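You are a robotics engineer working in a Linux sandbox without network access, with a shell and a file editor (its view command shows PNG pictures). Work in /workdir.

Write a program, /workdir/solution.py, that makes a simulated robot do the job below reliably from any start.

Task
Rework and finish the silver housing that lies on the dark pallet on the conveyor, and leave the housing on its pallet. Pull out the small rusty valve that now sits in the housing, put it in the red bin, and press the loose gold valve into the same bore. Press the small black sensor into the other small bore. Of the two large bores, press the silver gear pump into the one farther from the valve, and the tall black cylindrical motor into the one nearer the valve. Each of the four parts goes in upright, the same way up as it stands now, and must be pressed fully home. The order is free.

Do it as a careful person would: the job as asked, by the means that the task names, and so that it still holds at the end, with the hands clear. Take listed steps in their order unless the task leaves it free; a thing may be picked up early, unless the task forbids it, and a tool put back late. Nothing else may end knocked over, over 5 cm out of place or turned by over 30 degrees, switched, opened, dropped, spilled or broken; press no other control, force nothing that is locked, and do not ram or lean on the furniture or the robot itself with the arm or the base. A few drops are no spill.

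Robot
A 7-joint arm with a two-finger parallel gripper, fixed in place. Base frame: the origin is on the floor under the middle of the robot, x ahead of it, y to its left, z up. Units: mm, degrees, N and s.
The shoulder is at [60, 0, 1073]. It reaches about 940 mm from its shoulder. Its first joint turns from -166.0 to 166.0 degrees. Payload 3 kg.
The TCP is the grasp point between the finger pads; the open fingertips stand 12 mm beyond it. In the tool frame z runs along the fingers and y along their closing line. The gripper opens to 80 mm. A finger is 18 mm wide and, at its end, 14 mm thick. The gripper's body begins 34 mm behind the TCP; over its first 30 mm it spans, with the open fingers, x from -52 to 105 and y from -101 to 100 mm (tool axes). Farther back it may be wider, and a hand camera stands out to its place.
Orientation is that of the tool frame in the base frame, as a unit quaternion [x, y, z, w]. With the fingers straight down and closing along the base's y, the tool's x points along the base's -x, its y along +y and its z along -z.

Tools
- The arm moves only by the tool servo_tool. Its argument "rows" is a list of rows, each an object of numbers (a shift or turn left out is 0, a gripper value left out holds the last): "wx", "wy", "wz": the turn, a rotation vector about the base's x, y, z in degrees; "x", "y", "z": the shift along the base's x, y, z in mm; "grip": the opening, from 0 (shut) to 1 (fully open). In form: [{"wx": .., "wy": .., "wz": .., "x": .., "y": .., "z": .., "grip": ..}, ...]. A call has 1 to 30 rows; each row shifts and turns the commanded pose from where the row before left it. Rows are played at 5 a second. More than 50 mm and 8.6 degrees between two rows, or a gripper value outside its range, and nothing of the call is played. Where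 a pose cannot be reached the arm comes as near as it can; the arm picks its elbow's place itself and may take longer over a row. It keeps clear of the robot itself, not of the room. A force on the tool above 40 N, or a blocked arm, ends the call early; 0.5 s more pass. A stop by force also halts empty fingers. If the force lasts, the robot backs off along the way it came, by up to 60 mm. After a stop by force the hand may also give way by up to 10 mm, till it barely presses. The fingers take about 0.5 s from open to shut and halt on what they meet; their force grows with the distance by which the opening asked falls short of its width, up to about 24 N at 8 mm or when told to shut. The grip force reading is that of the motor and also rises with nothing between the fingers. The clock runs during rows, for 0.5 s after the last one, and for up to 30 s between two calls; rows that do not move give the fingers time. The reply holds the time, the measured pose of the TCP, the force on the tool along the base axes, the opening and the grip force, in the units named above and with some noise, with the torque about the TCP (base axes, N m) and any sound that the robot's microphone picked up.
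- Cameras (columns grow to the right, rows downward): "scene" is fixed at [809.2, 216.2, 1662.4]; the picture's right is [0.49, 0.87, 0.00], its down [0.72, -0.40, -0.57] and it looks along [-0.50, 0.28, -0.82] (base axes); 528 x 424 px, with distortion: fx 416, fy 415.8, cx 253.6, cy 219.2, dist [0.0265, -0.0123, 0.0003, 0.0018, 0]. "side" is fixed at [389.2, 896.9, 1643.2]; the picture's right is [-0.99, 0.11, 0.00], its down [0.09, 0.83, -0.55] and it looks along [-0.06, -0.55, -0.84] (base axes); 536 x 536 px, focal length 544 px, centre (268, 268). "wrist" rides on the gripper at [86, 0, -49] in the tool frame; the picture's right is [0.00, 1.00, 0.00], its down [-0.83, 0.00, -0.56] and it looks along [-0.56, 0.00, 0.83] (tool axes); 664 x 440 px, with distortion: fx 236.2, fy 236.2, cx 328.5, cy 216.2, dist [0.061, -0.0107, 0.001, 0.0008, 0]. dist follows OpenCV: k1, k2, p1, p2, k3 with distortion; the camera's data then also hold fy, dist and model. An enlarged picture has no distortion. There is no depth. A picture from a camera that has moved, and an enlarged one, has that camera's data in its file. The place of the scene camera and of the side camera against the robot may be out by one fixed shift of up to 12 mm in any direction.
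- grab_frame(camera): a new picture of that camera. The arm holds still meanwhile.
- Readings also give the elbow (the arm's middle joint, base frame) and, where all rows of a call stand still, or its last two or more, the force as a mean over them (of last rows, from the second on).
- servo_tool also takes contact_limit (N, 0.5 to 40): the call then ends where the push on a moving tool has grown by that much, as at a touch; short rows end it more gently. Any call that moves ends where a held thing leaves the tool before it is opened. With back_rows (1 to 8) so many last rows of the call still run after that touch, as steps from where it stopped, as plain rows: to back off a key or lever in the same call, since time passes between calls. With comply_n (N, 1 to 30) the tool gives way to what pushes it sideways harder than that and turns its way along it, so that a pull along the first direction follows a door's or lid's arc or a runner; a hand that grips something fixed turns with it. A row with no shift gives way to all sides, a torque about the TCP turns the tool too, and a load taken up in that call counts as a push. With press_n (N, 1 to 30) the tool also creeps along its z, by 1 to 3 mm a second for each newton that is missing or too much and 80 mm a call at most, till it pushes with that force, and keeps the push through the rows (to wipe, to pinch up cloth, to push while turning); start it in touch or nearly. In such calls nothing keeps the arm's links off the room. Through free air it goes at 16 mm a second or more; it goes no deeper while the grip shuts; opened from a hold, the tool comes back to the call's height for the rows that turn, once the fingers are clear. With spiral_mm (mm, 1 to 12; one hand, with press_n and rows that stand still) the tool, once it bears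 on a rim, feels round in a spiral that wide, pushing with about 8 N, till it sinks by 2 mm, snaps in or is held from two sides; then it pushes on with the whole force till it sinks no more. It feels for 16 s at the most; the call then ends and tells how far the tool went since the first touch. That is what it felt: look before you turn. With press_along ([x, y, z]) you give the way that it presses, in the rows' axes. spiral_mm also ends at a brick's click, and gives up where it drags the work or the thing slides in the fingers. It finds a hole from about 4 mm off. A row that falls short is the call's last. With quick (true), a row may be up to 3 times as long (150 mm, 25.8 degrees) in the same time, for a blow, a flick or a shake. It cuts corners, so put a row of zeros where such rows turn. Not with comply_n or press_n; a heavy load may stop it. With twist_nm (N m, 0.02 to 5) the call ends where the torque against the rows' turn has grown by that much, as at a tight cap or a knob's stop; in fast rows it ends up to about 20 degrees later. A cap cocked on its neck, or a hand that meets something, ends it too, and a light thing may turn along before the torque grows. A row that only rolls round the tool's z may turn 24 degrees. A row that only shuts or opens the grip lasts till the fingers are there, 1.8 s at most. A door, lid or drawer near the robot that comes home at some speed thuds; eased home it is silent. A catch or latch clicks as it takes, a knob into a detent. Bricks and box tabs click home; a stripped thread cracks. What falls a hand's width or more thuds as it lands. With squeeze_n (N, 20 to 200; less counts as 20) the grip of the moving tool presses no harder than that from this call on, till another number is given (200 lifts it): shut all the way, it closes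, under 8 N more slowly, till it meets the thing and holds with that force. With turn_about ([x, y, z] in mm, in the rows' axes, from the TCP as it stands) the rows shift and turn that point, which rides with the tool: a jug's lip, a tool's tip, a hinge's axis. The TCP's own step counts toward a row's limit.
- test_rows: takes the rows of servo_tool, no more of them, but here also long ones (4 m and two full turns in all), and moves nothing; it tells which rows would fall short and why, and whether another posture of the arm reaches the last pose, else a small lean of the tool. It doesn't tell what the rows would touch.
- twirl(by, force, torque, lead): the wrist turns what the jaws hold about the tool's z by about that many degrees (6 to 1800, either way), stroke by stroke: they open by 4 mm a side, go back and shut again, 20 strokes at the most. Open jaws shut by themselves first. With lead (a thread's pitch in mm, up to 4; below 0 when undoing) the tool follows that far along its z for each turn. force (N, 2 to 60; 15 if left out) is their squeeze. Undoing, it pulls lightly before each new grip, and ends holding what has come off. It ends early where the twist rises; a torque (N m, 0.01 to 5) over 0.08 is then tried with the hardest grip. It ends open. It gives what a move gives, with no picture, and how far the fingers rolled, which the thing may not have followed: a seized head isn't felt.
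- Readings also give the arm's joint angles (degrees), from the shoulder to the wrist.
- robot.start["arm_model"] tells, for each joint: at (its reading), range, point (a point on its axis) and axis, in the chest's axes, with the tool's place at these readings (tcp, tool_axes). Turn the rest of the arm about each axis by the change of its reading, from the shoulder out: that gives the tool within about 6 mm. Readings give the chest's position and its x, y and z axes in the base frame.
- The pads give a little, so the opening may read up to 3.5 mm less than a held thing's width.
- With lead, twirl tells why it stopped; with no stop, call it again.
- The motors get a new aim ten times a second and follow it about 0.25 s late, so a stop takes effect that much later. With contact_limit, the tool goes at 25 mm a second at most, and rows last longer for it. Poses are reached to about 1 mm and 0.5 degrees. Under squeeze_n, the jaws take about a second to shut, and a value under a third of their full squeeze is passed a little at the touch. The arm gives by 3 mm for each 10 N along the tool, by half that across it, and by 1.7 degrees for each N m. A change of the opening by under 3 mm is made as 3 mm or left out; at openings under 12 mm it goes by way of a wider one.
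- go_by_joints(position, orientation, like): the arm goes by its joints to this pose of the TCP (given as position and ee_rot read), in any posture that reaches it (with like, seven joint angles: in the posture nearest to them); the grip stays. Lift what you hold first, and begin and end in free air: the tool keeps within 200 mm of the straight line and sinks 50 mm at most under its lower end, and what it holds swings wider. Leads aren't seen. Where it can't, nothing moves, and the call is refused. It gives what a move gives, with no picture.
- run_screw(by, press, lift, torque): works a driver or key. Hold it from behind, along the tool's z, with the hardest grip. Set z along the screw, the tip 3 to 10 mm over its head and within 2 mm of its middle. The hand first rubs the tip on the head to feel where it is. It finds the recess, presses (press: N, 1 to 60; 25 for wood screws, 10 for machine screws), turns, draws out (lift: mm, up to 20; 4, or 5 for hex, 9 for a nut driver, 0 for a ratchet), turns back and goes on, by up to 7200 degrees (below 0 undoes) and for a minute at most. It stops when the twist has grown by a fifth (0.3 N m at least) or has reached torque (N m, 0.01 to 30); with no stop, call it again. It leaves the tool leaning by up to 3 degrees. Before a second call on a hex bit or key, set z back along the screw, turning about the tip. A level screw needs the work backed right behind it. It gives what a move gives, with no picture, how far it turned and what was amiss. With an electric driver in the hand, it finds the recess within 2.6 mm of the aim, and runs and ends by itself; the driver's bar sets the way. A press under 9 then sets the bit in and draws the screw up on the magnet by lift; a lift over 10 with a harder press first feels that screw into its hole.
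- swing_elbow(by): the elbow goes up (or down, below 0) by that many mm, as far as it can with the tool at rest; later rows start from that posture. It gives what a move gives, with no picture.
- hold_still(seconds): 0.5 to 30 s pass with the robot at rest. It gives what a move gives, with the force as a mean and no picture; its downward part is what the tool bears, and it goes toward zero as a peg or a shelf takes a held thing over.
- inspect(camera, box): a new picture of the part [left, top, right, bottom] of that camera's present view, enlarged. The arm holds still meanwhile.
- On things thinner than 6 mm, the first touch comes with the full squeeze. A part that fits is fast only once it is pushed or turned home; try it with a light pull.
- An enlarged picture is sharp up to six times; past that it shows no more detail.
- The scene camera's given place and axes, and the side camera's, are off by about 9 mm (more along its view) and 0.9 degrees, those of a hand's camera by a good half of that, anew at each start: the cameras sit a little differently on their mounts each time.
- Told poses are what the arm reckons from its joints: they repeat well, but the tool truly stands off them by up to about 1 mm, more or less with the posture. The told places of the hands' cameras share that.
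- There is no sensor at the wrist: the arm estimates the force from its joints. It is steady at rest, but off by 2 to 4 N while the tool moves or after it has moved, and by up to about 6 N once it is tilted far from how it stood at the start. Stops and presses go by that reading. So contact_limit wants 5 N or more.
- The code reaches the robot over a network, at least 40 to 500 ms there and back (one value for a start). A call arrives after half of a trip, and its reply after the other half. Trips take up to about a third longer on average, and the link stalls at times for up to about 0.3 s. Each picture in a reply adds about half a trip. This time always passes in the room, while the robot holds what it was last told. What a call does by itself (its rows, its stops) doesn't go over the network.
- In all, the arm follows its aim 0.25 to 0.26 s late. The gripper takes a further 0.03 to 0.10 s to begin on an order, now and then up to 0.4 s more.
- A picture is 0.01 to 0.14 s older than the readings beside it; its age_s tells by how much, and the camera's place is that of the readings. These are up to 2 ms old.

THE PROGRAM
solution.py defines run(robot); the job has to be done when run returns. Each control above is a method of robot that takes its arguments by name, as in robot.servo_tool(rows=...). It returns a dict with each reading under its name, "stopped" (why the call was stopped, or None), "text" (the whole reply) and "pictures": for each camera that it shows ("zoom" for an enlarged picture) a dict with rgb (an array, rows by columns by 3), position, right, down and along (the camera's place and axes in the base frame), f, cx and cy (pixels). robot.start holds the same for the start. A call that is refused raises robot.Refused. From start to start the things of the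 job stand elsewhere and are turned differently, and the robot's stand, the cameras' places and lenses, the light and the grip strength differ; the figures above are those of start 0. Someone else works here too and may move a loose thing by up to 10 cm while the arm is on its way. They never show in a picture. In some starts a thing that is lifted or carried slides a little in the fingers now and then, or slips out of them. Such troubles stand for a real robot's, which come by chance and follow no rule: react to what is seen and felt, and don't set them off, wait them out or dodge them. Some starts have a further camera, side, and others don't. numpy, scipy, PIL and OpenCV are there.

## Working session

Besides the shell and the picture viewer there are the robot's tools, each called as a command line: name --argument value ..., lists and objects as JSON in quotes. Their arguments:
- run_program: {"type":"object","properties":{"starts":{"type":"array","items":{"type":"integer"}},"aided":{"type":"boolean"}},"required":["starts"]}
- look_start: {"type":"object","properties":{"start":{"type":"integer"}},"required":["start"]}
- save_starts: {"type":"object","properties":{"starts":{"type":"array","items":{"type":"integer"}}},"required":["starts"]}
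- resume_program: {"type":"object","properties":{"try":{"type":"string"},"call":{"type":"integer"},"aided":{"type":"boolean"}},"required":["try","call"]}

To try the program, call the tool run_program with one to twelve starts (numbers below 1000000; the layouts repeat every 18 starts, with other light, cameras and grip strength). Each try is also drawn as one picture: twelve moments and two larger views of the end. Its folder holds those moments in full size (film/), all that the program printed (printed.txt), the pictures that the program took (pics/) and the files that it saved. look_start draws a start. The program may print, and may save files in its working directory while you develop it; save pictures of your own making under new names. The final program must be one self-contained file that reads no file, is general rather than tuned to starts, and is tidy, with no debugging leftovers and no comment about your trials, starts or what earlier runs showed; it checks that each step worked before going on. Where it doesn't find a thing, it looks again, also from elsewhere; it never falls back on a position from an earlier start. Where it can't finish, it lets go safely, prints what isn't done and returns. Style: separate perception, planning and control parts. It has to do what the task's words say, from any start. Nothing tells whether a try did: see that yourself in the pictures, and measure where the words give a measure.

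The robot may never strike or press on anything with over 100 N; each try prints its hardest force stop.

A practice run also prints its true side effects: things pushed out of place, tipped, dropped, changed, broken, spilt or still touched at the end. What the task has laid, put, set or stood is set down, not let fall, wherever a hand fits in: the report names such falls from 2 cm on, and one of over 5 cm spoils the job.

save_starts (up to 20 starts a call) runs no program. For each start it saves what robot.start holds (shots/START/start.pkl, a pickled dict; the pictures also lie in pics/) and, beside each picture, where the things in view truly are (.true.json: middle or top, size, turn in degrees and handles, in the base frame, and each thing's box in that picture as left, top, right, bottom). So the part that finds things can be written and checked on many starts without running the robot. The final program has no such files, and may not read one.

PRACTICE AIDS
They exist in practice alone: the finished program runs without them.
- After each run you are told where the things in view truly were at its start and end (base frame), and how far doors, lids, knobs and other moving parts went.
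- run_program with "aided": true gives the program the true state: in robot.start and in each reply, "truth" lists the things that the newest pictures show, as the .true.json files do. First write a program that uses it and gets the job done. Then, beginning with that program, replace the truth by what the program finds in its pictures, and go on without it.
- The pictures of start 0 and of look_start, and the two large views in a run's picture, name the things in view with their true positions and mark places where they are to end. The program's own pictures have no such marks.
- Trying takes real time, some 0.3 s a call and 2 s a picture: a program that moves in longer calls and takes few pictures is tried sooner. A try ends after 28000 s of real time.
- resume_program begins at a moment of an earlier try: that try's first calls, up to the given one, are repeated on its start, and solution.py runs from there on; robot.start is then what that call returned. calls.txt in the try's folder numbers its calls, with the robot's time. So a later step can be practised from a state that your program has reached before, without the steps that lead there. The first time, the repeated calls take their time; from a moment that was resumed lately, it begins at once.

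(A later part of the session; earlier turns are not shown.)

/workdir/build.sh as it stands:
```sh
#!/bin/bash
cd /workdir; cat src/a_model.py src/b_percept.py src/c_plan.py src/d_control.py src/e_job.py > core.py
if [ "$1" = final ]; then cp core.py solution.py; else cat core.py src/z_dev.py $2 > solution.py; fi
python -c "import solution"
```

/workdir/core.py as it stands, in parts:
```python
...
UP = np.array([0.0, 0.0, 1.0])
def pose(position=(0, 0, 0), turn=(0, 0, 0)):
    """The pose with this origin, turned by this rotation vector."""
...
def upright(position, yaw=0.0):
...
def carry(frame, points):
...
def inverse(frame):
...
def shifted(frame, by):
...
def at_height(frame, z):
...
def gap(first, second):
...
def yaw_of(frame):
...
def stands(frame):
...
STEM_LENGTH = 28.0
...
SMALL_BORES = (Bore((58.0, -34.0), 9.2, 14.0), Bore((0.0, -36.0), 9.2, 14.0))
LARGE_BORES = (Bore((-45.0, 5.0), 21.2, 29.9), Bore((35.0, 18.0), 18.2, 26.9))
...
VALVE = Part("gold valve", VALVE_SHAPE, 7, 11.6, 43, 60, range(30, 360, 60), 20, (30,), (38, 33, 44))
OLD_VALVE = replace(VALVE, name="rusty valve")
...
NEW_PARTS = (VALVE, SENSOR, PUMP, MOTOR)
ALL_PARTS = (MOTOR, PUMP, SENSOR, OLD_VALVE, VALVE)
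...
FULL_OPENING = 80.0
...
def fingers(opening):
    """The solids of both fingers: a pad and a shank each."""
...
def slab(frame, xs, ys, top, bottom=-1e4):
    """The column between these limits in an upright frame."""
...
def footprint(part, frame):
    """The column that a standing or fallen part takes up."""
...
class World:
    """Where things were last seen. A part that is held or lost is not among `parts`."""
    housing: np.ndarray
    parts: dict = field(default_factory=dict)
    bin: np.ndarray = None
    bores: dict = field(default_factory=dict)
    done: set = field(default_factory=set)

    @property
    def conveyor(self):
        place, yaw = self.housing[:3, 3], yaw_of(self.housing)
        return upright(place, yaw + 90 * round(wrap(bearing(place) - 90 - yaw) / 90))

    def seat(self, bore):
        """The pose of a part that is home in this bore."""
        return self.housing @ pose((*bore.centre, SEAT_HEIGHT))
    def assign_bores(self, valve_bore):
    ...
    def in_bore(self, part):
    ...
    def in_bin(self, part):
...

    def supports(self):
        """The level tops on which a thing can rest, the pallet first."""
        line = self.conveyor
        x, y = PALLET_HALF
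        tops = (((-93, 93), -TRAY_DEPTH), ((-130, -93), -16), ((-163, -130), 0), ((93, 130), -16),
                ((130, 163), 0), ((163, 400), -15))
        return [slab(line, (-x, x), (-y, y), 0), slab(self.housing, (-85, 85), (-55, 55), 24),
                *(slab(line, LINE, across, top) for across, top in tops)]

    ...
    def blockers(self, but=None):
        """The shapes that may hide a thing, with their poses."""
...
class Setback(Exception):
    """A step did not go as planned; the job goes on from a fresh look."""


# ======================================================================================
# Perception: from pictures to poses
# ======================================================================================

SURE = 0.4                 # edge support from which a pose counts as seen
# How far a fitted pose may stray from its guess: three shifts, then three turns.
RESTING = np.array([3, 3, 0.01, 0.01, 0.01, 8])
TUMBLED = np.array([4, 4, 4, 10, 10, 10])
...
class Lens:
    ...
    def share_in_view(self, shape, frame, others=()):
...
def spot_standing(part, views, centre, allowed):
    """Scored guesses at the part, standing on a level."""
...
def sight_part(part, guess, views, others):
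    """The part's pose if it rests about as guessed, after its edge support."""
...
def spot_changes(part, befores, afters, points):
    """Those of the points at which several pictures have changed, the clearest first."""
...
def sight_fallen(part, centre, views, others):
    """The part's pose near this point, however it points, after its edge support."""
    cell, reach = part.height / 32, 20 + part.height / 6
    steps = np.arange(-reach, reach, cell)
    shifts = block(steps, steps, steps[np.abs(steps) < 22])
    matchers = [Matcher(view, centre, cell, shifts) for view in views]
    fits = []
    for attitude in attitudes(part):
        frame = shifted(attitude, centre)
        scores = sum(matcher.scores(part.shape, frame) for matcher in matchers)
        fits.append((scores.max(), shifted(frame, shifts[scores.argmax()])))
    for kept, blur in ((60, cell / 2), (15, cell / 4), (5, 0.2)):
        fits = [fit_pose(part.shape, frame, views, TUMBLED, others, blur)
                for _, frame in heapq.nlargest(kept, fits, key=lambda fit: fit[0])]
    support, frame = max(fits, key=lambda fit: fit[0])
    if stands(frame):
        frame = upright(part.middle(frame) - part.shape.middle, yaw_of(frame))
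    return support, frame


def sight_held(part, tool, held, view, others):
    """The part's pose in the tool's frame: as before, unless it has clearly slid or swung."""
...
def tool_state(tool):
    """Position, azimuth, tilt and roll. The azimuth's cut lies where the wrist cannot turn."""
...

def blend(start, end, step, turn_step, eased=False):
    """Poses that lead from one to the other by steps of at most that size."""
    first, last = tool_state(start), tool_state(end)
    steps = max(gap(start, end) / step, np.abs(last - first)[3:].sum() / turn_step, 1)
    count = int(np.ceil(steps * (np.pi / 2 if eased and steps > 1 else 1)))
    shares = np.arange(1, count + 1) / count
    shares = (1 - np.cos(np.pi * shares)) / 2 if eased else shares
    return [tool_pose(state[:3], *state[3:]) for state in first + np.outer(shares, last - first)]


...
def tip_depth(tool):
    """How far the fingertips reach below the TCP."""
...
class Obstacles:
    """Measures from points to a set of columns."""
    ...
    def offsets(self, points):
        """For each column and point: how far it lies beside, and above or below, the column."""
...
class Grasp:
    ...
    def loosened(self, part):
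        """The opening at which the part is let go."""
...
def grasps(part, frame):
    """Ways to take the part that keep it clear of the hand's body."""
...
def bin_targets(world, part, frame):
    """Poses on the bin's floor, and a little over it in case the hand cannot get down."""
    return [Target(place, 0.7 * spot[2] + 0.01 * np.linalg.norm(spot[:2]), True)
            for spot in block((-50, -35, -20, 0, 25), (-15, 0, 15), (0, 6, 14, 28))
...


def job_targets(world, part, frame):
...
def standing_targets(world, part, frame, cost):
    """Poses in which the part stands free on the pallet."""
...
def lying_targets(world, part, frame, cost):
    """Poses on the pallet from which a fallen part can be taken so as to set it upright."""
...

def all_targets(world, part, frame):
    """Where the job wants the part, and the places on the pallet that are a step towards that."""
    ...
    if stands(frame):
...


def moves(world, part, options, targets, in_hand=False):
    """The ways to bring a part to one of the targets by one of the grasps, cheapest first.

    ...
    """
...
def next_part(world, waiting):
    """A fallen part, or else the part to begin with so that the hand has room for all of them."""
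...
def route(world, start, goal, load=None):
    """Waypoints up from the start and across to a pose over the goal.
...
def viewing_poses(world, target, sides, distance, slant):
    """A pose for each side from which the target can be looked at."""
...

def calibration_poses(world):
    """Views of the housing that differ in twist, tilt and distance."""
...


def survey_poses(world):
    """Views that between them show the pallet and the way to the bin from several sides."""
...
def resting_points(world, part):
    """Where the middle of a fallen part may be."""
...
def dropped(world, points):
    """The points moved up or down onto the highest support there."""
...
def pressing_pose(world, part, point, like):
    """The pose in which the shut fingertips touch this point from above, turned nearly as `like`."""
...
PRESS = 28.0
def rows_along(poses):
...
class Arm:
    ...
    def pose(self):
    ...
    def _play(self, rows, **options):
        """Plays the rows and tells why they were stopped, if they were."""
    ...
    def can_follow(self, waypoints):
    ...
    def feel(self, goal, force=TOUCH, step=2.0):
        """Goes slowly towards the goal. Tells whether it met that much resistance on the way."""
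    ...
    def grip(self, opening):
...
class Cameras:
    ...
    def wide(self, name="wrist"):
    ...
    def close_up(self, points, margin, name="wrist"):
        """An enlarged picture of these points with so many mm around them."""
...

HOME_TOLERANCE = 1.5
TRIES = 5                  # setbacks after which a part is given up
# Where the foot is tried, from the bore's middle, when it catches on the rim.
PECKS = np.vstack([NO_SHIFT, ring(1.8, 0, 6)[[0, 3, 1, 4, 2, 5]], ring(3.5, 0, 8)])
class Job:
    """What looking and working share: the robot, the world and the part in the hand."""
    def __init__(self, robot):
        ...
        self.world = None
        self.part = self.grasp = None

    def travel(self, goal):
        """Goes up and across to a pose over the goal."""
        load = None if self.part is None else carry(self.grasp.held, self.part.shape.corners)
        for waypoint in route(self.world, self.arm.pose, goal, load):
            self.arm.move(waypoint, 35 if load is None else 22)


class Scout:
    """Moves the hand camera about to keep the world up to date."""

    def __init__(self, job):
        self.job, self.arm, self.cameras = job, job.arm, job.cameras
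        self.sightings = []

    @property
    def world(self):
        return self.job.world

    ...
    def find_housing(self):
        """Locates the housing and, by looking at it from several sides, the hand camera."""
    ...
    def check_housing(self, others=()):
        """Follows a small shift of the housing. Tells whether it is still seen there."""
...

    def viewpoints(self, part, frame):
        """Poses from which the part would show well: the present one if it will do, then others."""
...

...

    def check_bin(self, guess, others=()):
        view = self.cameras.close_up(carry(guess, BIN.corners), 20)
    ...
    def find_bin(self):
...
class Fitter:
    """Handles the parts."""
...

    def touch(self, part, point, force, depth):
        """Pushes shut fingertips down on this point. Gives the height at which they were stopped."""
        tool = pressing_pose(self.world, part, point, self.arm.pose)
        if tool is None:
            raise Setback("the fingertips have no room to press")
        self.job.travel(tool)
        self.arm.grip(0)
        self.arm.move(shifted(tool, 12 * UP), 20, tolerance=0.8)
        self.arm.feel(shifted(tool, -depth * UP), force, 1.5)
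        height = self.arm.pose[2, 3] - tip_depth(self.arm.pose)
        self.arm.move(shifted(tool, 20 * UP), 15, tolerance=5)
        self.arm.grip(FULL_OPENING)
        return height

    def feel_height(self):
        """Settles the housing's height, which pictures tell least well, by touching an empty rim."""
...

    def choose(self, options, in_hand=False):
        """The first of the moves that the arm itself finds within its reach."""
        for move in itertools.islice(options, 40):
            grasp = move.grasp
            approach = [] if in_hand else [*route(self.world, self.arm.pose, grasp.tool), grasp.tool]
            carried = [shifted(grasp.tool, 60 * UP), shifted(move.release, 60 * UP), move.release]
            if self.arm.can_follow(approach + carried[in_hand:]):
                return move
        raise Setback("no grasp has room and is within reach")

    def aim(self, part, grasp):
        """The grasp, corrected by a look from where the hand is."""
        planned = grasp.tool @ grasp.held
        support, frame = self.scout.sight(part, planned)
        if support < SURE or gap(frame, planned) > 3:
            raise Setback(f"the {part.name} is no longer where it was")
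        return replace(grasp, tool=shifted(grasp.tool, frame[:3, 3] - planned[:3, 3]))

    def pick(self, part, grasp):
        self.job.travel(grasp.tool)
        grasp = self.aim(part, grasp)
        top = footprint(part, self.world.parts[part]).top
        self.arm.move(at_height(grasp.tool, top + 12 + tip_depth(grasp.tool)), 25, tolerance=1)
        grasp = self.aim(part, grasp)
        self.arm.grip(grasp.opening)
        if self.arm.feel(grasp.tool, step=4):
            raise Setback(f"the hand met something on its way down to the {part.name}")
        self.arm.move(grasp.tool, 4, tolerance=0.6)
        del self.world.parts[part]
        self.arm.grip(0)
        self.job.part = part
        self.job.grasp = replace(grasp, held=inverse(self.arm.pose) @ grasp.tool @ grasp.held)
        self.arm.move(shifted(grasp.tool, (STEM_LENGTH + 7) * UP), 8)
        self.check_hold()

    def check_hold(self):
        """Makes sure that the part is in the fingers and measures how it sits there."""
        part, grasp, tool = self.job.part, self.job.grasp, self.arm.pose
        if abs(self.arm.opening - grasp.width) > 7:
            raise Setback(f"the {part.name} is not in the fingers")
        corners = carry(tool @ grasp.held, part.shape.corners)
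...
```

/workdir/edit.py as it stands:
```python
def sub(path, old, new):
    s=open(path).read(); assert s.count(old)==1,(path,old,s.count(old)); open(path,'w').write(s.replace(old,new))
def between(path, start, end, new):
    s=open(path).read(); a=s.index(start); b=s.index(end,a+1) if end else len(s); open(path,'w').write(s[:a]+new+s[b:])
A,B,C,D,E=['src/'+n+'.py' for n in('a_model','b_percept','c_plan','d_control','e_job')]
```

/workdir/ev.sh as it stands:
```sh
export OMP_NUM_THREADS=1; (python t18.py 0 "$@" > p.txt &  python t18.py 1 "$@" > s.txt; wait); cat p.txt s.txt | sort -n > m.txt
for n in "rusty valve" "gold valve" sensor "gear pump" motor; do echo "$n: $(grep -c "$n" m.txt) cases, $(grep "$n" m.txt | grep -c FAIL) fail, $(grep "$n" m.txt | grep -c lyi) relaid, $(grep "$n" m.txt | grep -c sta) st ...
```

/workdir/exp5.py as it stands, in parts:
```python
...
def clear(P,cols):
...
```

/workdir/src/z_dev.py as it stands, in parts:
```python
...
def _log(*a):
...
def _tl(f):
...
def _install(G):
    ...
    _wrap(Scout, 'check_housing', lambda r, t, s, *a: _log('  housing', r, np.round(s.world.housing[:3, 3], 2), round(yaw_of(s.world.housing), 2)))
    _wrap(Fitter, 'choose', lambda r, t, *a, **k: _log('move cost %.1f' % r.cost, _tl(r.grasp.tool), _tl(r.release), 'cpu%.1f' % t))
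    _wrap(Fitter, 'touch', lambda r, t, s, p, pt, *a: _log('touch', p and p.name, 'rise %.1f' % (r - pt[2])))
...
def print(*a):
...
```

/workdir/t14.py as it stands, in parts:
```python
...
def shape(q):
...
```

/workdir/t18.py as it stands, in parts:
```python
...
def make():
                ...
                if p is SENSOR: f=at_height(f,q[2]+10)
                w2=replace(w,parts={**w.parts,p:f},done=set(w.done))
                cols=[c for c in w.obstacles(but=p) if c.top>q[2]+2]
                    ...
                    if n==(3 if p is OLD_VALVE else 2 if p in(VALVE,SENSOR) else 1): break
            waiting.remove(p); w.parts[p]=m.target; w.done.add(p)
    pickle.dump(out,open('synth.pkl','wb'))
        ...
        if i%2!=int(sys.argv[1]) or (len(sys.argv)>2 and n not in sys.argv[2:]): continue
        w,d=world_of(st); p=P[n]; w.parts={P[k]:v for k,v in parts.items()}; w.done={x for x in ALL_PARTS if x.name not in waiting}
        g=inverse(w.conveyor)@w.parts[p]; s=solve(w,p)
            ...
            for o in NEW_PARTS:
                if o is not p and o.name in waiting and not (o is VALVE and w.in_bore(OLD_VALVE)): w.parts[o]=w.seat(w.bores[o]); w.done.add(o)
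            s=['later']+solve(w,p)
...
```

```bash
cd /workdir && python - <<'E'
from edit import *
sub(C,'0.7 * spot[2] + 0.01','0.5 * spot[2] + 0.01')
sub(C,'''    if stands(frame):
        return targets + standing_targets(world, part, frame, 50)
    return targets + standing''','''    if stands(frame) or part is OLD_VALVE:
        return targets + standing_targets(world, part, frame, 50)
    return targets + standing''')
sub(C,'''def calibration_poses(world):''','''def ring_of_views(world, target):
    """Poses all round a point, those from the robot's side first."""
    poses = []
    for side in (0, 70, -60, 130, -120, 35, -30):
        poses += (viewing_poses(world, target, [side], 190, 25)
                  or viewing_poses(world, target, [side], 230, 48))
    return poses


def calibration_poses(world):''')
sub(A,'''    """A step did not go as planned; the job goes on from a fresh look."""''','''    """A step did not go as planned; the job goes on from a fresh look."""


class NoRoom(Setback):
    """A part cannot be handled while the others are where they are."""''')

between(E,'HOME_TOLERANCE','# Where the foot','''HOME_TOLERANCE = 1.5
TRIES = 8                  # after which a part is given up
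''')
sub(E,'''        self.part = self.grasp = None

''','''        self.part = self.grasp = None

    @property
    def held_frame(self):
        return self.arm.pose @ self.grasp.held

    def holding_at(self, frame):
        """The tool's pose that puts the held part at this pose."""
        return frame @ inverse(self.grasp.held)

''')
sub(E,'load = None if self.part is None else carry(self.grasp.held, self.part.shape.corners)','load = None if self.part is None else self.part.corners(self.grasp.held)')
sub(E,'''        self.sightings = []

    @property''','''        self.sightings = []
        self.survey_poses = []
        self.last_survey = {}      # for each part, the last pictures in which it was in its place

    @property''')
between(E,'    def viewpoints(self, part, frame):','    def check_bin(self','''    def share_seen(self, part, frame, tool):
        lens = self.cameras.lens(tool=tool)
        return lens.share_in_view(part.shape, frame, self.world.blockers(but=part))

    def viewpoints(self, part, frame):
        """Poses from which the part would show well: the present one if it will do, then others."""
        enough = 0.55 if self.world.is_seated(frame) else 0.8
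        if self.share_seen(part, frame, self.arm.pose) > enough:
            yield self.arm.pose
        head = carry(frame, part.height * UP)
        poses = viewing_poses(self.world, head, (0, 45, -45, 90, -90, 135), 170, 25)
        yield from sorted(poses or ring_of_views(self.world, head),
                          key=lambda tool: -round(self.share_seen(part, frame, tool), 1))

    def sight(self, part, guess):
        """Takes a close look for the part about the guess, from where the hand is."""
        view = self.cameras.close_up(part.corners(guess), 8)
        return sight_part(part, guess, [view], self.world.blockers(but=part))

    def examine(self, part, guess):
        """Notes the part's pose if it is seen about the guess, and tells whether it was."""
        for tool in itertools.islice(self.viewpoints(part, guess), 2):
            if gap(tool, self.arm.pose) > 1:
                self.job.travel(tool)
            support, frame = self.sight(part, guess)
            if support > SURE:
                self.world.parts[part] = frame
                return True
        return False

    def examine_spot(self, part, spot):
        """Looks from three sides for the part near this point, however it may lie."""
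        proxy = upright(spot - part.shape.middle / 2)
        poses = sorted(ring_of_views(self.world, spot),
                       key=lambda tool: -round(1.5 * self.share_seen(part, proxy, tool)))
        views = []
        for tool in poses[:3]:
            self.job.travel(tool)
            views.append(self.cameras.close_up(spot[None], part.height / 2 + 30))
        if not views:
            return 0, proxy
        support, frame = sight_fallen(part, spot, views, self.world.blockers(but=part))
        return 0 if self.world.is_taken(part.middle(frame)) else support, frame

    def survey(self):
        """Wide pictures of the workplace, from the same poses each time."""
        self.survey_poses = self.survey_poses or survey_poses(self.world)
        views = []
        for tool in self.survey_poses:
            self.job.travel(tool)
            self.arm.move(tool, tolerance=1)
            views.append(self.cameras.wide())
        return views

    def take_stock(self):
        """Checks that everything is where it was, and searches for what is not."""
        if self.sightings:
            self.job.travel(self.overviews((0, 45, 90))[0])
        if not (self.sightings and self.check_housing()):
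            self.find_housing()
        world = self.world
        wanted = [part for part in ALL_PARTS if not world.in_bin(part) or part is not OLD_VALVE]
        for part in wanted:
            if part in world.parts and not self.examine(part, world.parts[part]):
                world.lose(part, world.parts[part])
        if world.bin is None:
            self.find_bin()
        survey = self.survey()
        for part in wanted:
            if part not in world.parts and part in self.last_survey:
                self.search_changes(part, survey)
        for sides in ((0, 90), (-60, 45, 150)):
            if lost := [part for part in wanted if part not in world.parts]:
                self.search_pallet(lost, sides)
        self.last_survey.update(dict.fromkeys(world.parts, survey))

    def search_changes(self, part, survey):
        """Looks for a lost part where the pictures have changed since it was in its place."""
        changes = spot_changes(part, self.last_survey[part], survey, resting_points(self.world, part))
        last = part.middle(self.world.lost[part])
        spots = sorted(itertools.islice(changes, 4), key=lambda spot: np.hypot(*(spot - last)[:2]))
        best_support = SURE
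        for spot in (*spots, dropped(self.world, last[None])[0] + part.radius * UP):
            support, frame = self.examine_spot(part, spot)
            if support > best_support:
                best_support, found = support, frame
            if support > CERTAIN:
                break
        if best_support > SURE:
            self.world.parts[part] = found

    def overviews(self, sides):
        middle = carry(self.world.conveyor, 40 * UP)
        return viewing_poses(self.world, middle, sides, 290, 20)

    def search_pallet(self, lost, sides):
        """Looks for parts that stand on the pallet or in their bores."""
        views = []
        for tool in self.overviews(sides):
            self.job.travel(tool)
            views.append(self.cameras.wide())
        for part in lost:
            any(self.examine(part, guess) for guess in self.guesses(part, views))

    def guesses(self, part, views):
        world = self.world
        if part is OLD_VALVE and not world.bores:
            for bore in SMALL_BORES:
                world.assign_bores(bore)
                yield world.seat(bore)
            world.bores = {}
            return
        taken = Obstacles([footprint(other, frame) for other, frame in world.parts.items()]
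                          + [slab(world.housing, (-90, 90), (-60, 60), 1)])
        pallet = Obstacles(world.supports()[:1])

        def allowed(points):
            return (pallet.offsets(points)[0][0] < 0) & (taken.offsets(points)[0].min(0) > 5)

        for _, guess in spot_standing(part, views, world.housing[:3, 3], allowed):
            yield guess
        if part in world.bores and not world.is_taken(part.middle(world.seat(world.bores[part]))):
            yield world.seat(world.bores[part])

''')
between(E,'    def touch(self, part','    def feel_height','''    def touch(self, part, point, force, depth):
        """Pushes shut fingertips down on this point. Gives the height at which they were stopped."""
        tool = pressing_pose(self.world, part, point, self.arm.pose)
        if tool is None:
            raise NoRoom("the fingertips have no room to press")
        self.job.travel(tool)
        self.arm.grip(0)
        self.arm.move(shifted(tool, 12 * UP), 20, tolerance=0.8)
        self.arm.feel(shifted(tool, -depth * UP), force, 1.5)
        height = self.arm.pose[2, 3] - tip_depth(self.arm.pose)
        self.arm.move(shifted(tool, 20 * UP), 15, tolerance=5)
        return height

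''')
between(E,'    def choose(self, options',None,'''    def choose(self, options, in_hand=False):
        """The first of the moves that the arm itself finds within its reach."""
        refused = set()
        for move in itertools.islice(options, 3000):
            grasp, release = move.grasp.tool, move.release
            keys = posture_key(grasp), posture_key(grasp) + posture_key(release)
            if refused.isdisjoint(keys):
                approach = [] if in_hand else [*route(self.world, self.arm.pose, grasp), grasp]
                carried = [shifted(grasp, 60 * UP), shifted(release, 60 * UP), release]
                if self.arm.can_follow(approach + carried[in_hand:]):
                    return move
                refused.add(keys[in_hand or self.arm.can_follow(approach)])
            if len(refused) > 60:
                break
        raise NoRoom("no grasp has room and is within reach")

    def aim(self, part, grasp):
        """The grasp, corrected by a look from where the hand is."""
        known = self.world.parts[part]
        if self.scout.share_seen(part, known, self.arm.pose) < 0.45:
            return grasp
        support, frame = self.scout.sight(part, known)
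        shift = part.middle(frame) - part.middle(known)
        if support < SURE or np.linalg.norm(shift) > 3:
            raise Setback(f"the {part.name} is no longer where it was")
        self.world.parts[part] = shifted(known, shift)
        return replace(grasp, tool=shifted(grasp.tool, shift))

    def over(self, part, tool):
        """This pose of the tool, raised until the fingertips are clear of the part."""
        top = footprint(part, self.world.parts[part]).top
        return at_height(tool, top + 12 + tip_depth(tool) + 40 * abs(tool[2, 1]))

    def pick(self, part, grasp):
        self.job.travel(grasp.tool)
        grasp = self.aim(part, grasp)
        self.arm.grip(grasp.opening)
        self.arm.move(self.over(part, grasp.tool), 25, tolerance=1)
        grasp = self.aim(part, grasp)
        if not self.arm.feel(grasp.tool, step=3):
            self.arm.move(grasp.tool, 4, tolerance=0.6)
        elif gap(self.arm.pose, grasp.tool) > 3:
            raise Setback(f"the hand met something on its way down to the {part.name}")
        self.arm.grip(0)
        if abs(self.arm.opening - grasp.width) > WIDTH_TOLERANCE:
            self.arm.grip(grasp.opening)
            raise Setback(f"the fingers have not closed on the {part.name} as planned")
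        self.world.lose(part, self.world.parts[part])
        self.job.part = part
        self.job.grasp = replace(grasp, held=inverse(self.arm.pose) @ grasp.tool @ grasp.held)
        self.arm.move(shifted(grasp.tool, (STEM_LENGTH + 7) * UP), 8)
        self.check_hold()

    def check_hold(self):
        """Measures how the part sits in the fingers. Tells whether it has swung there."""
        part, grasp, tool = self.job.part, self.job.grasp, self.arm.pose
        if abs(self.arm.opening - grasp.width) > WIDTH_TOLERANCE:
            raise Setback(f"the {part.name} is not in the fingers")
        corners = part.corners(tool @ grasp.held)
        view = self.job.cameras.close_up(np.vstack([corners, corners - 15 * UP]), 3)
        support, held = sight_held(part, tool, grasp.held, view, self.world.blockers())
        held = held if support > SURE else grasp.held
        self.job.grasp = replace(grasp, tool=tool, held=held, cost=0)
        return grasp.held[:3, 2] @ held[:3, 2] < np.cos(np.radians(3))

    def plan_release(self, targets):
        """The best of the targets for the part as it is held now."""
        part, grasp = self.job.part, replace(self.job.grasp, tool=self.arm.pose)
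        options = moves(self.world, part, [grasp], targets(self.world, part, self.job.held_frame),
                        in_hand=True)
        return self.choose(options, in_hand=True).target

    def bring_over(self, targets):
        """Carries the part until it is over a target, planning anew if it swings in the fingers."""
        for _ in range(3):
            target = self.plan_release(targets)
            self.job.travel(self.job.holding_at(shifted(target.frame, STEM_LENGTH * UP)))
            if not self.check_hold():
                return target
        raise Setback(f"the {self.job.part.name} keeps swinging in the fingers")

    def let_go(self):
        part = self.job.part
        self.world.parts[part] = self.job.held_frame
        self.job.part = None
        self.arm.grip(self.job.grasp.loosened(part))
        self.arm.move(self.over(part, self.arm.pose), 10, tolerance=5)

    def set_down(self, frame):
        """Lowers the held part to this pose or until it is borne, and lets go."""
        self.arm.move(self.job.holding_at(shifted(frame, 20 * UP)), 15, tolerance=1)
        self.arm.feel(self.job.holding_at(shifted(frame, -4 * UP)), step=2.5)
        self.let_go()

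    def insert(self, target):
        """Finds the bore with the held part's foot and pushes the part in."""
        job, part = self.job, self.job.part
        seat = self.world.seat(self.world.bores[part])
        rim = seat[2, 3] + STEM_LENGTH
        self.arm.move(job.holding_at(at_height(target, rim + 15)), 15, tolerance=1)
        self.check_hold()
        self.scout.check_housing([(part.shape, job.held_frame)])
        shift = self.world.seat(self.world.bores[part])[:3, 3] - seat[:3, 3]
        for peck in PECKS:
            place = shifted(target, shift + peck)
            self.arm.move(job.holding_at(at_height(place, rim + 4)), 4, tolerance=0.5)
            self.arm.feel(job.holding_at(shifted(place, -6 * UP)))
            self.check_hold()
            if job.held_frame[2, 3] < rim - 8:
                self.let_go()
                self.world.parts[part] = shifted(at_height(target, seat[2, 3]), shift)
                return
        raise Setback(f"the {part.name} does not enter its bore")

    def press_home(self, part):
        seat = self.world.seat(self.world.bores[part])
        home = carry(seat, part.height * UP)
        short = self.touch(part, home, PRESS, 28) - home[2]
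        if not -4 < short < HOME_TOLERANCE:
            raise Setback(f"the {part.name} is not home")
        self.world.parts[part] = upright(seat[:3, 3], yaw_of(self.world.parts[part]))
        self.world.pressed.add(part)

    def discard(self, target):
        part, expected = self.job.part, self.world.bin
        if not self.scout.check_bin(expected, [(part.shape, self.job.held_frame)]):
            self.scout.find_bin()
        if gap(expected, self.world.bin) > 1:
            target = self.bring_over(bin_targets)
        self.set_down(target.frame)
        if not self.scout.examine(part, self.world.parts[part]):
            self.world.lose(part, self.world.parts[part])

    def work_on(self, part):
        """Puts the part where the job wants it, or else where it can be taken better."""
        if part is OLD_VALVE or not self.world.in_bore(part):
            frame = self.world.parts[part]
            options = moves(self.world, part, grasps(part, frame), all_targets(self.world, part, frame))
            self.pick(part, self.choose(options).grasp)
            target = self.bring_over(all_targets)
            if not target.final:
                return self.set_down(target.frame)
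            if part is OLD_VALVE:
                return self.discard(target)
            self.insert(target.frame)
        self.press_home(part)

    def empty_hand(self):
        """Sets down what the hand still holds, draws it up and opens it."""
        job = self.job
        if job.part is not None:
            self.arm.grip(0)
            if self.arm.opening < 5:
                self.world.lose(job.part, job.held_frame)
                job.part = None
        if job.part is not None:
            self.arm.move(shifted(self.arm.pose, 30 * UP), 10, tolerance=10)
            try:
                self.set_down(self.bring_over(spare_targets).frame)
            except NoRoom:
                self.arm.feel(shifted(self.arm.pose, -300 * UP), step=3)
                self.let_go()
        if job.world is not None:
            job.travel(self.arm.pose)
        self.arm.grip(FULL_OPENING)


def run(robot):
    job = Job(robot)
    scout = Scout(job)
    fitter = Fitter(job, scout)
    tries, stuck, height_felt = Counter(), set(), False
    while tries[None] < TRIES:
        part = None
        try:
            fitter.empty_hand()
            scout.take_stock()
            waiting = [part for part in job.world.waiting()
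                       if part not in stuck and tries[part] < TRIES]
            if job.world.in_bore(OLD_VALVE) and OLD_VALVE not in waiting and VALVE in waiting:
                waiting.remove(VALVE)
            if not waiting:
                break
            if not height_felt:
                height_felt = True
                fitter.feel_height()
            part = next_part(job.world, waiting)
            tries[part] += 1
            fitter.work_on(part)
            stuck.clear()
        except (Setback, robot.Refused) as setback:
            print(f"Setback: {setback}")
            tries[None] += part is None
            if isinstance(setback, NoRoom):
                stuck.add(part)
    undone = [part.name for part in ALL_PARTS if not (job.world and job.world.is_done(part))]
    print("Not done: " + ", ".join(undone) if undone else "The housing is finished.")
''')
sub(E,'HOME_TOLERANCE = 1.5\n','HOME_TOLERANCE = 1.5\nWIDTH_TOLERANCE = 6.0\n')
sub(B,'''SURE = 0.4                 # edge support from which a pose counts as seen
''','''SURE = 0.4                 # edge support from which a pose counts as seen
CERTAIN = 0.5              # ... and from which no better one is looked for
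''')
sub(A,'''    done: set = field(default_factory=set)
''','''    lost: dict = field(default_factory=dict)       # the last poses of parts that were lost
    pressed: set = field(default_factory=set)
''')
sub(A,'''    def supports(self):''','''    def is_seated(self, frame):
        return any(gap(frame, self.seat(bore)) < 10 for bore in SMALL_BORES + LARGE_BORES)

    def is_taken(self, point):
        """Whether a known part is at this point."""
        return any(np.linalg.norm(part.middle(frame) - point) < part.radius
                   for part, frame in self.parts.items())

    def is_done(self, part):
        return self.in_bin(part) if part is OLD_VALVE else part in self.pressed

    def waiting(self):
        return [part for part in (OLD_VALVE, *NEW_PARTS)
                if self.bores and part in self.parts and not self.is_done(part)]

    def lose(self, part, last_pose):
        self.parts.pop(part, None)
        self.pressed.discard(part)
        self.lost[part] = last_pose

    def supports(self):''')
between(C,'def all_targets(','def moves(','''def spare_targets(world, part, frame):
    """Places on the pallet from which the part can be taken again."""
    if stands(frame):
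        return standing_targets(world, part, frame, 50)
    extra = 40 if part is OLD_VALVE else 0
    return (standing_targets(world, part, frame, 10 + extra)
            + lying_targets(world, part, frame, 15 + extra))


def all_targets(world, part, frame):
    return job_targets(world, part, frame) + spare_targets(world, part, frame)


''')
sub(C,'def blend(start','''def posture_key(tool):
    """Alike for poses that ask about the same of the arm."""
    return tuple(np.round(tool_state(tool) / (80, 80, 80, 25, 12, 12)))


def blend(start''')
s=open('src/z_dev.py').read()
s=s.replace("_log('move cost %.1f' % r.cost,","_log('move cost %.1f' % r.cost, r.target.final, r.grasp.width, r.grasp.opening,")
open('src/z_dev.py','w').write(s)
E
sed -i 's/,done=set(w.done)//; s/w.done.add(p)/pass/; s/; w.done={x for x in ALL_PARTS if x.name not in waiting}//; s/; w.done.add(o)//' t18.py
./build.sh dev; python -m pyflakes core.py 2>&1 | head; time bash ev.sh "gold valve" sensor "gear pump" motor; grep FAIL m.txt; awk -F"bin" '{print $2}' m.txt | cut -d']' -f2 | head -70
```

```text
python3.13: No module named pyflakes
rusty valve: 0 cases, 0 fail, 0 relaid, 0 stood
gold valve: 36 cases, 1 fail, 10 relaid, 0 stood
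sensor: 36 cases, 1 fail, 28 relaid, 1 stood
gear pump: 18 cases, 0 fail, 0 relaid, 0 stood
motor: 18 cases, 0 fail, 12 relaid, 0 stood
138 15 gold valve [ 28. -37.  33.] head -75 bin [234.  -1.] ['later', 'FAIL (1s)']
158 17 sensor [-5. 91. 10.] head -179 bin [259.  10.] ['later', 'FAIL (1s)']
 ['job 11 g7 t-20 r10 (3s)'
 ['lyi 24 g5 t-7 r0 (2s)', 'job 5 g3 t45 r0 (1s)'
 ['sta 31 g13 t20 r10 (2s)', 'job 1 g1 t-10 r0 (0s)'
 ['lyi 20 g4 t-0 r0 (2s)', 'job 4 g2 t45 r0 (1s)'
 ['job 3 g2 t55 r0 (1s)'
 ['job 3 g2 t55 r0 (1s)'
 ['lyi 17 g1 t-0 r0 (3s)', 'job 5 g3 t55 r0 (1s)'
 ['job 13 g10 t7 r-20 (3s)'
 ['job 21 g8 t35 r10 (3s)'
 ['job 7 g5 t55 r0 (1s)'
 ['job 10 g3 t35 r10 (2s)'
 ['job 9 g5 t-35 r-10 (1s)'
 ['lyi 17 g1 t-0 r0 (2s)', 'job 5 g3 t45 r-0 (1s)'
 ['job 5 g3 t-35 r0 (1s)'
 ['lyi 25 g8 t7 r0 (2s)', 'job 4 g2 t45 r0 (1s)'
 ['lyi 35 g18 t-20 r-20 (2s)', 'job 4 g2 t55 r0 (1s)'
 ['job 3 g1 t45 r0 (1s)'
 ['lyi 17 g1 t-0 r0 (1s)', 'job 3 g2 t55 r0 (1s)'
 ['job 25 g13 t20 r10 (2s)'
 ['job 14 g9 t20 r-10 (2s)'
 ['lyi 27 g6 t-0 r0 (2s)', 'job 4 g1 t45 r0 (1s)'
 ['lyi 28 g7 t-20 r-10 (2s)', 'job 5 g2 t45 r-0 (1s)'
 ['job 12 g5 t35 r-20 (2s)'
 ['job 5 g2 t35 r0 (1s)'
 ['job 8 g3 t-35 r0 (1s)'
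 ['job 24 g16 t20 r20 (2s)'
 ['lyi 35 g11 t-20 r-10 (1s)', 'job 6 g3 t55 r0 (1s)'
 ['lyi 24 g7 t-0 r0 (2s)', 'job 4 g2 t45 r0 (1s)'
 ['job 6 g3 t-35 r10 (1s)'
 ['lyi 20 g3 t7 r0 (1s)', 'job 3 g2 t55 r0 (1s)'
 ['lyi 31 g8 t-7 r0 (2s)', 'job 5 g3 t55 r0 (1s)'
 ['job 28 g15 t35 r-10 (2s)'
 ['lyi 42 g20 t-7 r-10 (1s)', 'job 4 g2 t45 r0 (1s)'
 ['lyi 24 g1 t20 r0 (2s)', 'job 4 g2 t55 r0 (1s)'
 ['job 9 g5 t-35 r20 (1s)'
 ['lyi 22 g4 t7 r0 (1s)', 'job 4 g2 t55 r0 (1s)'
 ['lyi 19 g1 t7 r0 (2s)', 'job 5 g3 t45 r0 (1s)'
 ['job 20 g8 t35 r0 (2s)'
 ['lyi 17 g1 t-0 r0 (2s)', 'job 4 g2 t45 r0 (1s)'
 ['lyi 37 g10 t-7 r-10 (2s)', 'job 4 g2 t55 r0 (1s)'
 ['job 4 g2 t55 r0 (1s)'
 ['lyi 17 g1 t7 r0 (1s)', 'job 3 g2 t55 r0 (1s)'
 ['job 11 g9 t-35 r0 (2s)'
 ['lyi 23 g5 t-0 r0 (2s)', 'job 5 g3 t45 r0 (1s)'
 ['lyi 18 g1 t-7 r0 (2s)', 'job 4 g2 t45 r0 (1s)'
 ['job 24 g15 t20 r-20 (1s)'
 ['job 9 g5 t-35 r20 (1s)'
 ['lyi 17 g1 t-0 r0 (1s)', 'job 3 g2 t55 r0 (1s)'
 ['lyi 33 g10 t7 r-10 (2s)', 'job 5 g3 t55 r0 (1s)'
 ['job 11 g8 t20 r10 (4s)'
 ['lyi 34 g12 t20 r0 (2s)', 'job 4 g2 t55 r-0 (1s)'
 ['lyi 25 g7 t-0 r0 (2s)', 'job 4 g1 t45 r0 (1s)'
 ['job 3 g2 t55 r0 (1s)'
 ['job 8 g3 t-35 r-0 (1s)'
 ['job 5 g3 t-35 r0 (1s)'
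 ['job 9 g7 t35 r-0 (1s)'
 ['job 18 g11 t45 r0 (1s)'
 ['lyi 27 g9 t-0 r0 (2s)', 'job 4 g2 t55 r0 (1s)'
 ['job 4 g3 t45 r10 (1s)'
 ['job 8 g4 t-35 r-10 (1s)'
 ['job 19 g10 t-7 r20 (3s)'
 ['job 31 g19 t20 r-10 (2s)'
 ['lyi 23 g4 t-20 r0 (2s)', 'job 5 g1 t45 r0 (1s)'
 ['lyi 26 g7 t-7 r10 (2s)', 'job 5 g2 t45 r0 (1s)'
 ['job 4 g2 t55 r0 (1s)'
 ['lyi 18 g1 t-0 r0 (1s)', 'job 3 g1 t45 r0 (1s)'
 ['job 29 g17 t-20 r-10 (2s)'
 ['job 7 g3 t45 r0 (1s)'
 ['lyi 28 g9 t-0 r0 (2s)', 'job 4 g2 t55 r0 (1s)'
 ['lyi 22 g5 t45 r0 (2s)', 'job 4 g2 t45 r0 (1s)'
real	1m50.057s
user	3m29.216s
sys	0m3.154s
```

```bash
cd /workdir && cat > x_inj.py <<'E'


# practice only: opens the fingers during the first carry of each part, to exercise the recovery
_plain_travel = Job.travel
def _travel(self, goal):
    part = self.part
    if part is None or part in self.__dict__.setdefault('_dropped', set()) or part.name not in _DROP:
        return _plain_travel(self, goal)
    self._dropped.add(part); arm = self.arm
    rng = np.random.default_rng(int(self.cameras.first['scene']['rgb'].sum()) + len(self._dropped))
    legs = route(self.world, arm.pose, goal, part.corners(self.grasp.held))
    arm.move(legs[0], 22)
    rows = rows_along([arm.pose, *blend(arm.pose, legs[-1], 22, 7.5, eased=True)])[:30]
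    k = int(rng.integers(len(rows) // 4, max(len(rows) * 3 // 4, len(rows) // 4 + 1))); rows[k]['grip'] = min(1, (part.width + 8) / 80)
    arm._play(rows[:k + 3]); _log('INJECTED', part.name, _tl(arm.pose))
    arm.move(shifted(arm.pose, 40 * UP))
    raise Setback('injected drop of the ' + part.name)
Job.travel = _travel
_DROP = ('rusty valve', 'gold valve', 'sensor', 'gear pump', 'motor')
RECORD = False
E
./build.sh dev x_inj.py
```

```text
(no output)
```

run_program --starts '[20,23,29,35]' --aided true

```text
start 20: the program ran to its end; ended at 1060 s after 519 calls; force stops 0; side effects: valve u3 was not pressed home; picture: runs/016_start20/film.png
truly, at the start (base frame, mm): rusty valve with a torn seal middle [413.0, 472.0, 919.0], turned -45.0 degrees; red reject bin middle [682.0, 251.0, 849.0], turned 61.0 degrees; non-return valve middle [520.0, 548.0, 897.0], turned -45.0 degrees; valve bore of housing four four one six top [413.0, 472.0, 898.0], turned -45.0 degrees; clutch sensor middle [484.0, 608.0, 902.0], turned 169.0 degrees; sensor bore of housing four four one six top [371.0, 512.0, 898.0], turned -45.0 degrees; gear pump middle [272.0, 527.0, 917.0], turned -45.0 degrees; pump bore of housing four four one six top [368.0, 573.0, 898.0], turned -45.0 degrees; pump motor middle [408.0, 663.0, 939.0], turned -45.0 degrees; motor bore of housing four four one six top [433.0, 525.0, 898.0], turned -45.0 degrees; valve-fitted housing middle [396.0, 537.0, 901.0], turned -45.0 degrees; hanging air screwdriver four middle [710.0, 407.0, 1352.0], slid to -0.0 (shut 0.0, open 200.0); workpiece pallet middle [396.0, 537.0, 874.0], turned -45.0 degrees
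truly, at the end (base frame, mm): rusty valve with a torn seal middle [697.0, 209.0, 823.0], turned -158.0 degrees; red reject bin middle [682.0, 250.0, 849.0], turned 61.0 degrees; non-return valve middle [496.0, 415.0, 819.0], turned 8.0 degrees; valve bore of housing four four one six top [413.0, 472.0, 898.0], turned -45.0 degrees; clutch sensor middle [369.0, 513.0, 924.0], turned -118.0 degrees; sensor bore of housing four four one six top [370.0, 512.0, 898.0], turned -45.0 degrees; gear pump middle [272.0, 527.0, 917.0], turned -45.0 degrees; pump bore of housing four four one six top [368.0, 573.0, 898.0], turned -45.0 degrees; pump motor middle [408.0, 663.0, 939.0], turned -45.0 degrees; motor bore of housing four four one six top [433.0, 525.0, 898.0], turned -45.0 degrees; valve-fitted housing middle [396.0, 537.0, 901.0], turned -45.0 degrees; workpiece pallet middle [396.0, 537.0, 874.0], turned -45.0 degrees; hanging air screwdriver four middle [710.0, 407.0, 1352.0], slid to -0.0 (shut 0.0, open 200.0)
truly, parts that move: hanging air screwdriver four slides from 0 (shut) to 200 (open) mm: -0 at the start, -0 to -0 on the way, -0 at the end; greasing station start button slides from 0 (shut) to 4 (open) mm: -0 at the start, -0 to -0 on the way, -0 at the end
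Setback: injected drop of the rusty valve
Setback: injected drop of the gold valve
Setback: the hand met something on its way down to the gold valve
Setback: the hand met something on its way down to the gold valve
Setback: the hand met something on its way down to the gold valve
Setback: the hand met something on its way down to the gold valve
Setback: the hand met something on its way down to the gold valve
Setback: the gold valve is no longer where it was
Setback: the hand met something on its way down to the gold valve
Setback: injected drop of the sensor
Setback: the arm does not reach where it has to go
Setback: the arm does not reach where it has to go
Setback: the arm does not reach where it has to go
Setback: the arm does not reach where it has to go
Setback: the arm does not reach where it has to go
Setback: the arm does not reach where it has to go
Setback: the arm does not reach where it has to go
Setback: the arm does not reach where it has to go
Setback: the arm does not reach where it has to go
Not done: motor, gear pump, sensor, gold valve

start 23: the program ran to its end; ended at 2570 s after 1290 calls; force stops 0; side effects: sensor m was not pressed home; picture: runs/016_start23/film.png
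truly, at the start (base frame, mm): rusty valve with a torn seal middle [342.0, 472.0, 919.0], turned -45.0 degrees; red reject bin middle [676.0, 192.0, 849.0], turned 46.0 degrees; non-return valve middle [449.0, 548.0, 897.0], turned -45.0 degrees; valve bore of housing four four one six top [342.0, 472.0, 898.0], turned -45.0 degrees; clutch sensor middle [400.0, 598.0, 902.0], turned -45.0 degrees; sensor bore of housing four four one six top [300.0, 512.0, 898.0], turned -45.0 degrees; gear pump middle [202.0, 527.0, 917.0], turned -45.0 degrees; pump bore of housing four four one six top [297.0, 573.0, 898.0], turned -45.0 degrees; pump motor middle [354.0, 653.0, 939.0], turned -130.0 degrees; motor bore of housing four four one six top [363.0, 525.0, 898.0], turned -45.0 degrees; hanging air screwdriver four middle [639.0, 407.0, 1352.0], slid to -0.0 (shut 0.0, open 200.0)
truly, at the end (base frame, mm): rusty valve with a torn seal middle [703.0, 165.0, 823.0], turned -50.0 degrees; red reject bin middle [676.0, 192.0, 849.0], turned 46.0 degrees; non-return valve middle [344.0, 478.0, 919.0], turned -44.0 degrees; valve bore of housing four four one six top [345.0, 477.0, 898.0], turned -43.0 degrees; clutch sensor middle [288.0, 581.0, 922.0], turned 62.0 degrees; sensor bore of housing four four one six top [301.0, 515.0, 898.0], turned -43.0 degrees; gear pump middle [198.0, 516.0, 917.0], turned -46.0 degrees; pump bore of housing four four one six top [296.0, 576.0, 898.0], turned -43.0 degrees; pump motor middle [311.0, 399.0, 905.0], turned -118.0 degrees; motor bore of housing four four one six top [363.0, 531.0, 898.0], turned -43.0 degrees; raw casting middle [844.0, 420.0, 1018.0], turned -45.0 degrees; hanging air screwdriver four middle [639.0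, 407.0, 1352.0], slid to -0.0 (shut 0.0, open 200.0); parts crate middle [886.0, 461.0, 1127.0], turned -45.0 degrees; raw casting middle [913.0, 489.0, 1070.0], turned -45.0 degrees
truly, parts that move: hanging air screwdriver four slides from 0 (shut) to 200 (open) mm: -0 at the start, -0 to -0 on the way, -0 at the end
Setback: injected drop of the rusty valve
Setback: injected drop of the gold valve
Setback: a move was stopped: stopped in row 7: the held thing left the tool; the commanded pose is now the measured one
Setback: injected drop of the sensor
Setback: no grasp has room and is within reach
Setback: a move was stopped: stopped in row 7: the held thing left the tool; the commanded pose is now the measured one
Setback: injected drop of the gear pump
Setback: no grasp has room and is within reach
Setback: no grasp has room and is within reach
Setback: no grasp has room and is within reach
Setback: no grasp has room and is within reach
Setback: no grasp has room and is within reach
Setback: no grasp has room and is within reach
Setback: injected drop of the motor
Setback: a move was stopped: stopped in row 8: the held thing left the tool; the commanded pose is now the measured one
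Setback: the motor does not enter its bore
Setback: the motor is not home
Setback: the motor is no longer where it was
Setback: the motor is no longer where it was
Not done: motor, gear pump, sensor

start 29: the program ran to its end; ended at 1247 s after 680 calls; force stops 0; side effects: valve u3 was dropped, not set down; valve u3 was not pressed home; picture: runs/016_start29/film.png
truly, at the start (base frame, mm): rusty valve with a torn seal middle [448.0, 508.0, 919.0], turned -45.0 degrees; red reject bin middle [629.0, 375.0, 849.0], turned -45.0 degrees; non-return valve middle [555.0, 583.0, 897.0], turned -45.0 degrees; valve bore of housing four four one six top [448.0, 508.0, 898.0], turned -45.0 degrees; clutch sensor middle [383.0, 485.0, 902.0], turned -161.0 degrees; sensor bore of housing four four one six top [406.0, 547.0, 898.0], turned -45.0 degrees; gear pump middle [308.0, 562.0, 917.0], turned -45.0 degrees; pump bore of housing four four one six top [403.0, 608.0, 898.0], turned -45.0 degrees; pump motor middle [443.0, 698.0, 939.0], turned -45.0 degrees; motor bore of housing four four one six top [469.0, 561.0, 898.0], turned -45.0 degrees; valve-fitted housing middle [431.0, 573.0, 901.0], turned -45.0 degrees; workpiece pallet middle [431.0, 573.0, 874.0], turned -45.0 degrees
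truly, at the end (base frame, mm): rusty valve with a torn seal middle [622.0, 374.0, 823.0], turned 59.0 degrees; red reject bin middle [629.0, 375.0, 849.0], turned -45.0 degrees; non-return valve middle [602.0, 494.0, 819.0], turned -153.0 degrees; valve bore of housing four four one six top [448.0, 507.0, 898.0], turned -45.0 degrees; clutch sensor middle [405.0, 547.0, 924.0], turned -180.0 degrees; sensor bore of housing four four one six top [406.0, 547.0, 898.0], turned -45.0 degrees; gear pump middle [403.0, 607.0, 939.0], turned -37.0 degrees; pump bore of housing four four one six top [403.0, 608.0, 898.0], turned -45.0 degrees; pump motor middle [453.0, 870.0, 889.0], turned -51.0 degrees; motor bore of housing four four one six top [469.0, 561.0, 898.0], turned -45.0 degrees; valve-fitted housing middle [431.0, 572.0, 901.0], turned -45.0 degrees; workpiece pallet middle [431.0, 573.0, 874.0], turned -45.0 degrees; grease cartridge middle [403.0, 969.0, 965.0], turned -45.0 degrees
Setback: injected drop of the rusty valve
Setback: a move was stopped: stopped in row 6: the held thing left the tool; the commanded pose is now the measured one
Setback: the fingers have not closed on the rusty valve as planned
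Setback: injected drop of the gold valve
Setback: no grasp has room and is within reach
Setback: injected drop of the sensor
Setback: a move was stopped: stopped in row 7: the held thing left the tool; the commanded pose is now the measured one
Setback: no grasp has room and is within reach
Setback: injected drop of the gear pump
Setback: no grasp has room and is within reach
Setback: injected drop of the motor
Not done: motor, gold valve

start 35: the program ran to its end; ended at 1213 s after 674 calls; force stops 0; side effects: motor m on the floor; picture: runs/016_start35/film.png
truly, at the start (base frame, mm): rusty valve with a torn seal middle [448.0, 508.0, 919.0], turned -45.0 degrees; red reject bin middle [622.0, 397.0, 849.0], turned -119.0 degrees; non-return valve middle [555.0, 583.0, 897.0], turned -45.0 degrees; valve bore of housing four four one six top [448.0, 508.0, 898.0], turned -45.0 degrees; clutch sensor middle [488.0, 649.0, 902.0], turned -59.0 degrees; sensor bore of housing four four one six top [406.0, 547.0, 898.0], turned -45.0 degrees; gear pump middle [308.0, 562.0, 917.0], turned -45.0 degrees; pump bore of housing four four one six top [403.0, 608.0, 898.0], turned -45.0 degrees; pump motor middle [443.0, 698.0, 939.0], turned -45.0 degrees; motor bore of housing four four one six top [469.0, 561.0, 898.0], turned -45.0 degrees
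truly, at the end (base frame, mm): rusty valve with a torn seal middle [679.0, 403.0, 823.0], turned -97.0 degrees; red reject bin middle [622.0, 397.0, 849.0], turned -119.0 degrees; non-return valve middle [447.0, 503.0, 919.0], turned 51.0 degrees; valve bore of housing four four one six top [445.0, 503.0, 898.0], turned -47.0 degrees; clutch sensor middle [406.0, 544.0, 924.0], turned -27.0 degrees; sensor bore of housing four four one six top [404.0, 544.0, 898.0], turned -47.0 degrees; gear pump middle [402.0, 602.0, 939.0], turned -40.0 degrees; pump bore of housing four four one six top [403.0, 605.0, 898.0], turned -47.0 degrees; motor bore of housing four four one six top [468.0, 555.0, 898.0], turned -47.0 degrees; valve-fitted housing middle [431.0, 568.0, 901.0], turned -47.0 degrees; workpiece pallet middle [431.0, 572.0, 874.0], turned -45.0 degrees; grease cartridge middle [403.0, 969.0, 965.0], turned -45.0 degrees
truly, parts that move: hanging air screwdriver four slides from 0 (shut) to 200 (open) mm: -0 at the start, -0 to -0 on the way, -0 at the end
Setback: injected drop of the rusty valve
Setback: injected drop of the gold valve
Setback: injected drop of the sensor
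Setback: injected drop of the gear pump
Setback: injected drop of the motor
Setback: a move was stopped: stopped in row 18: the held thing left the tool; the commanded pose is now the measured one
Setback: the views of the housing do not agree
Not done: motor
```

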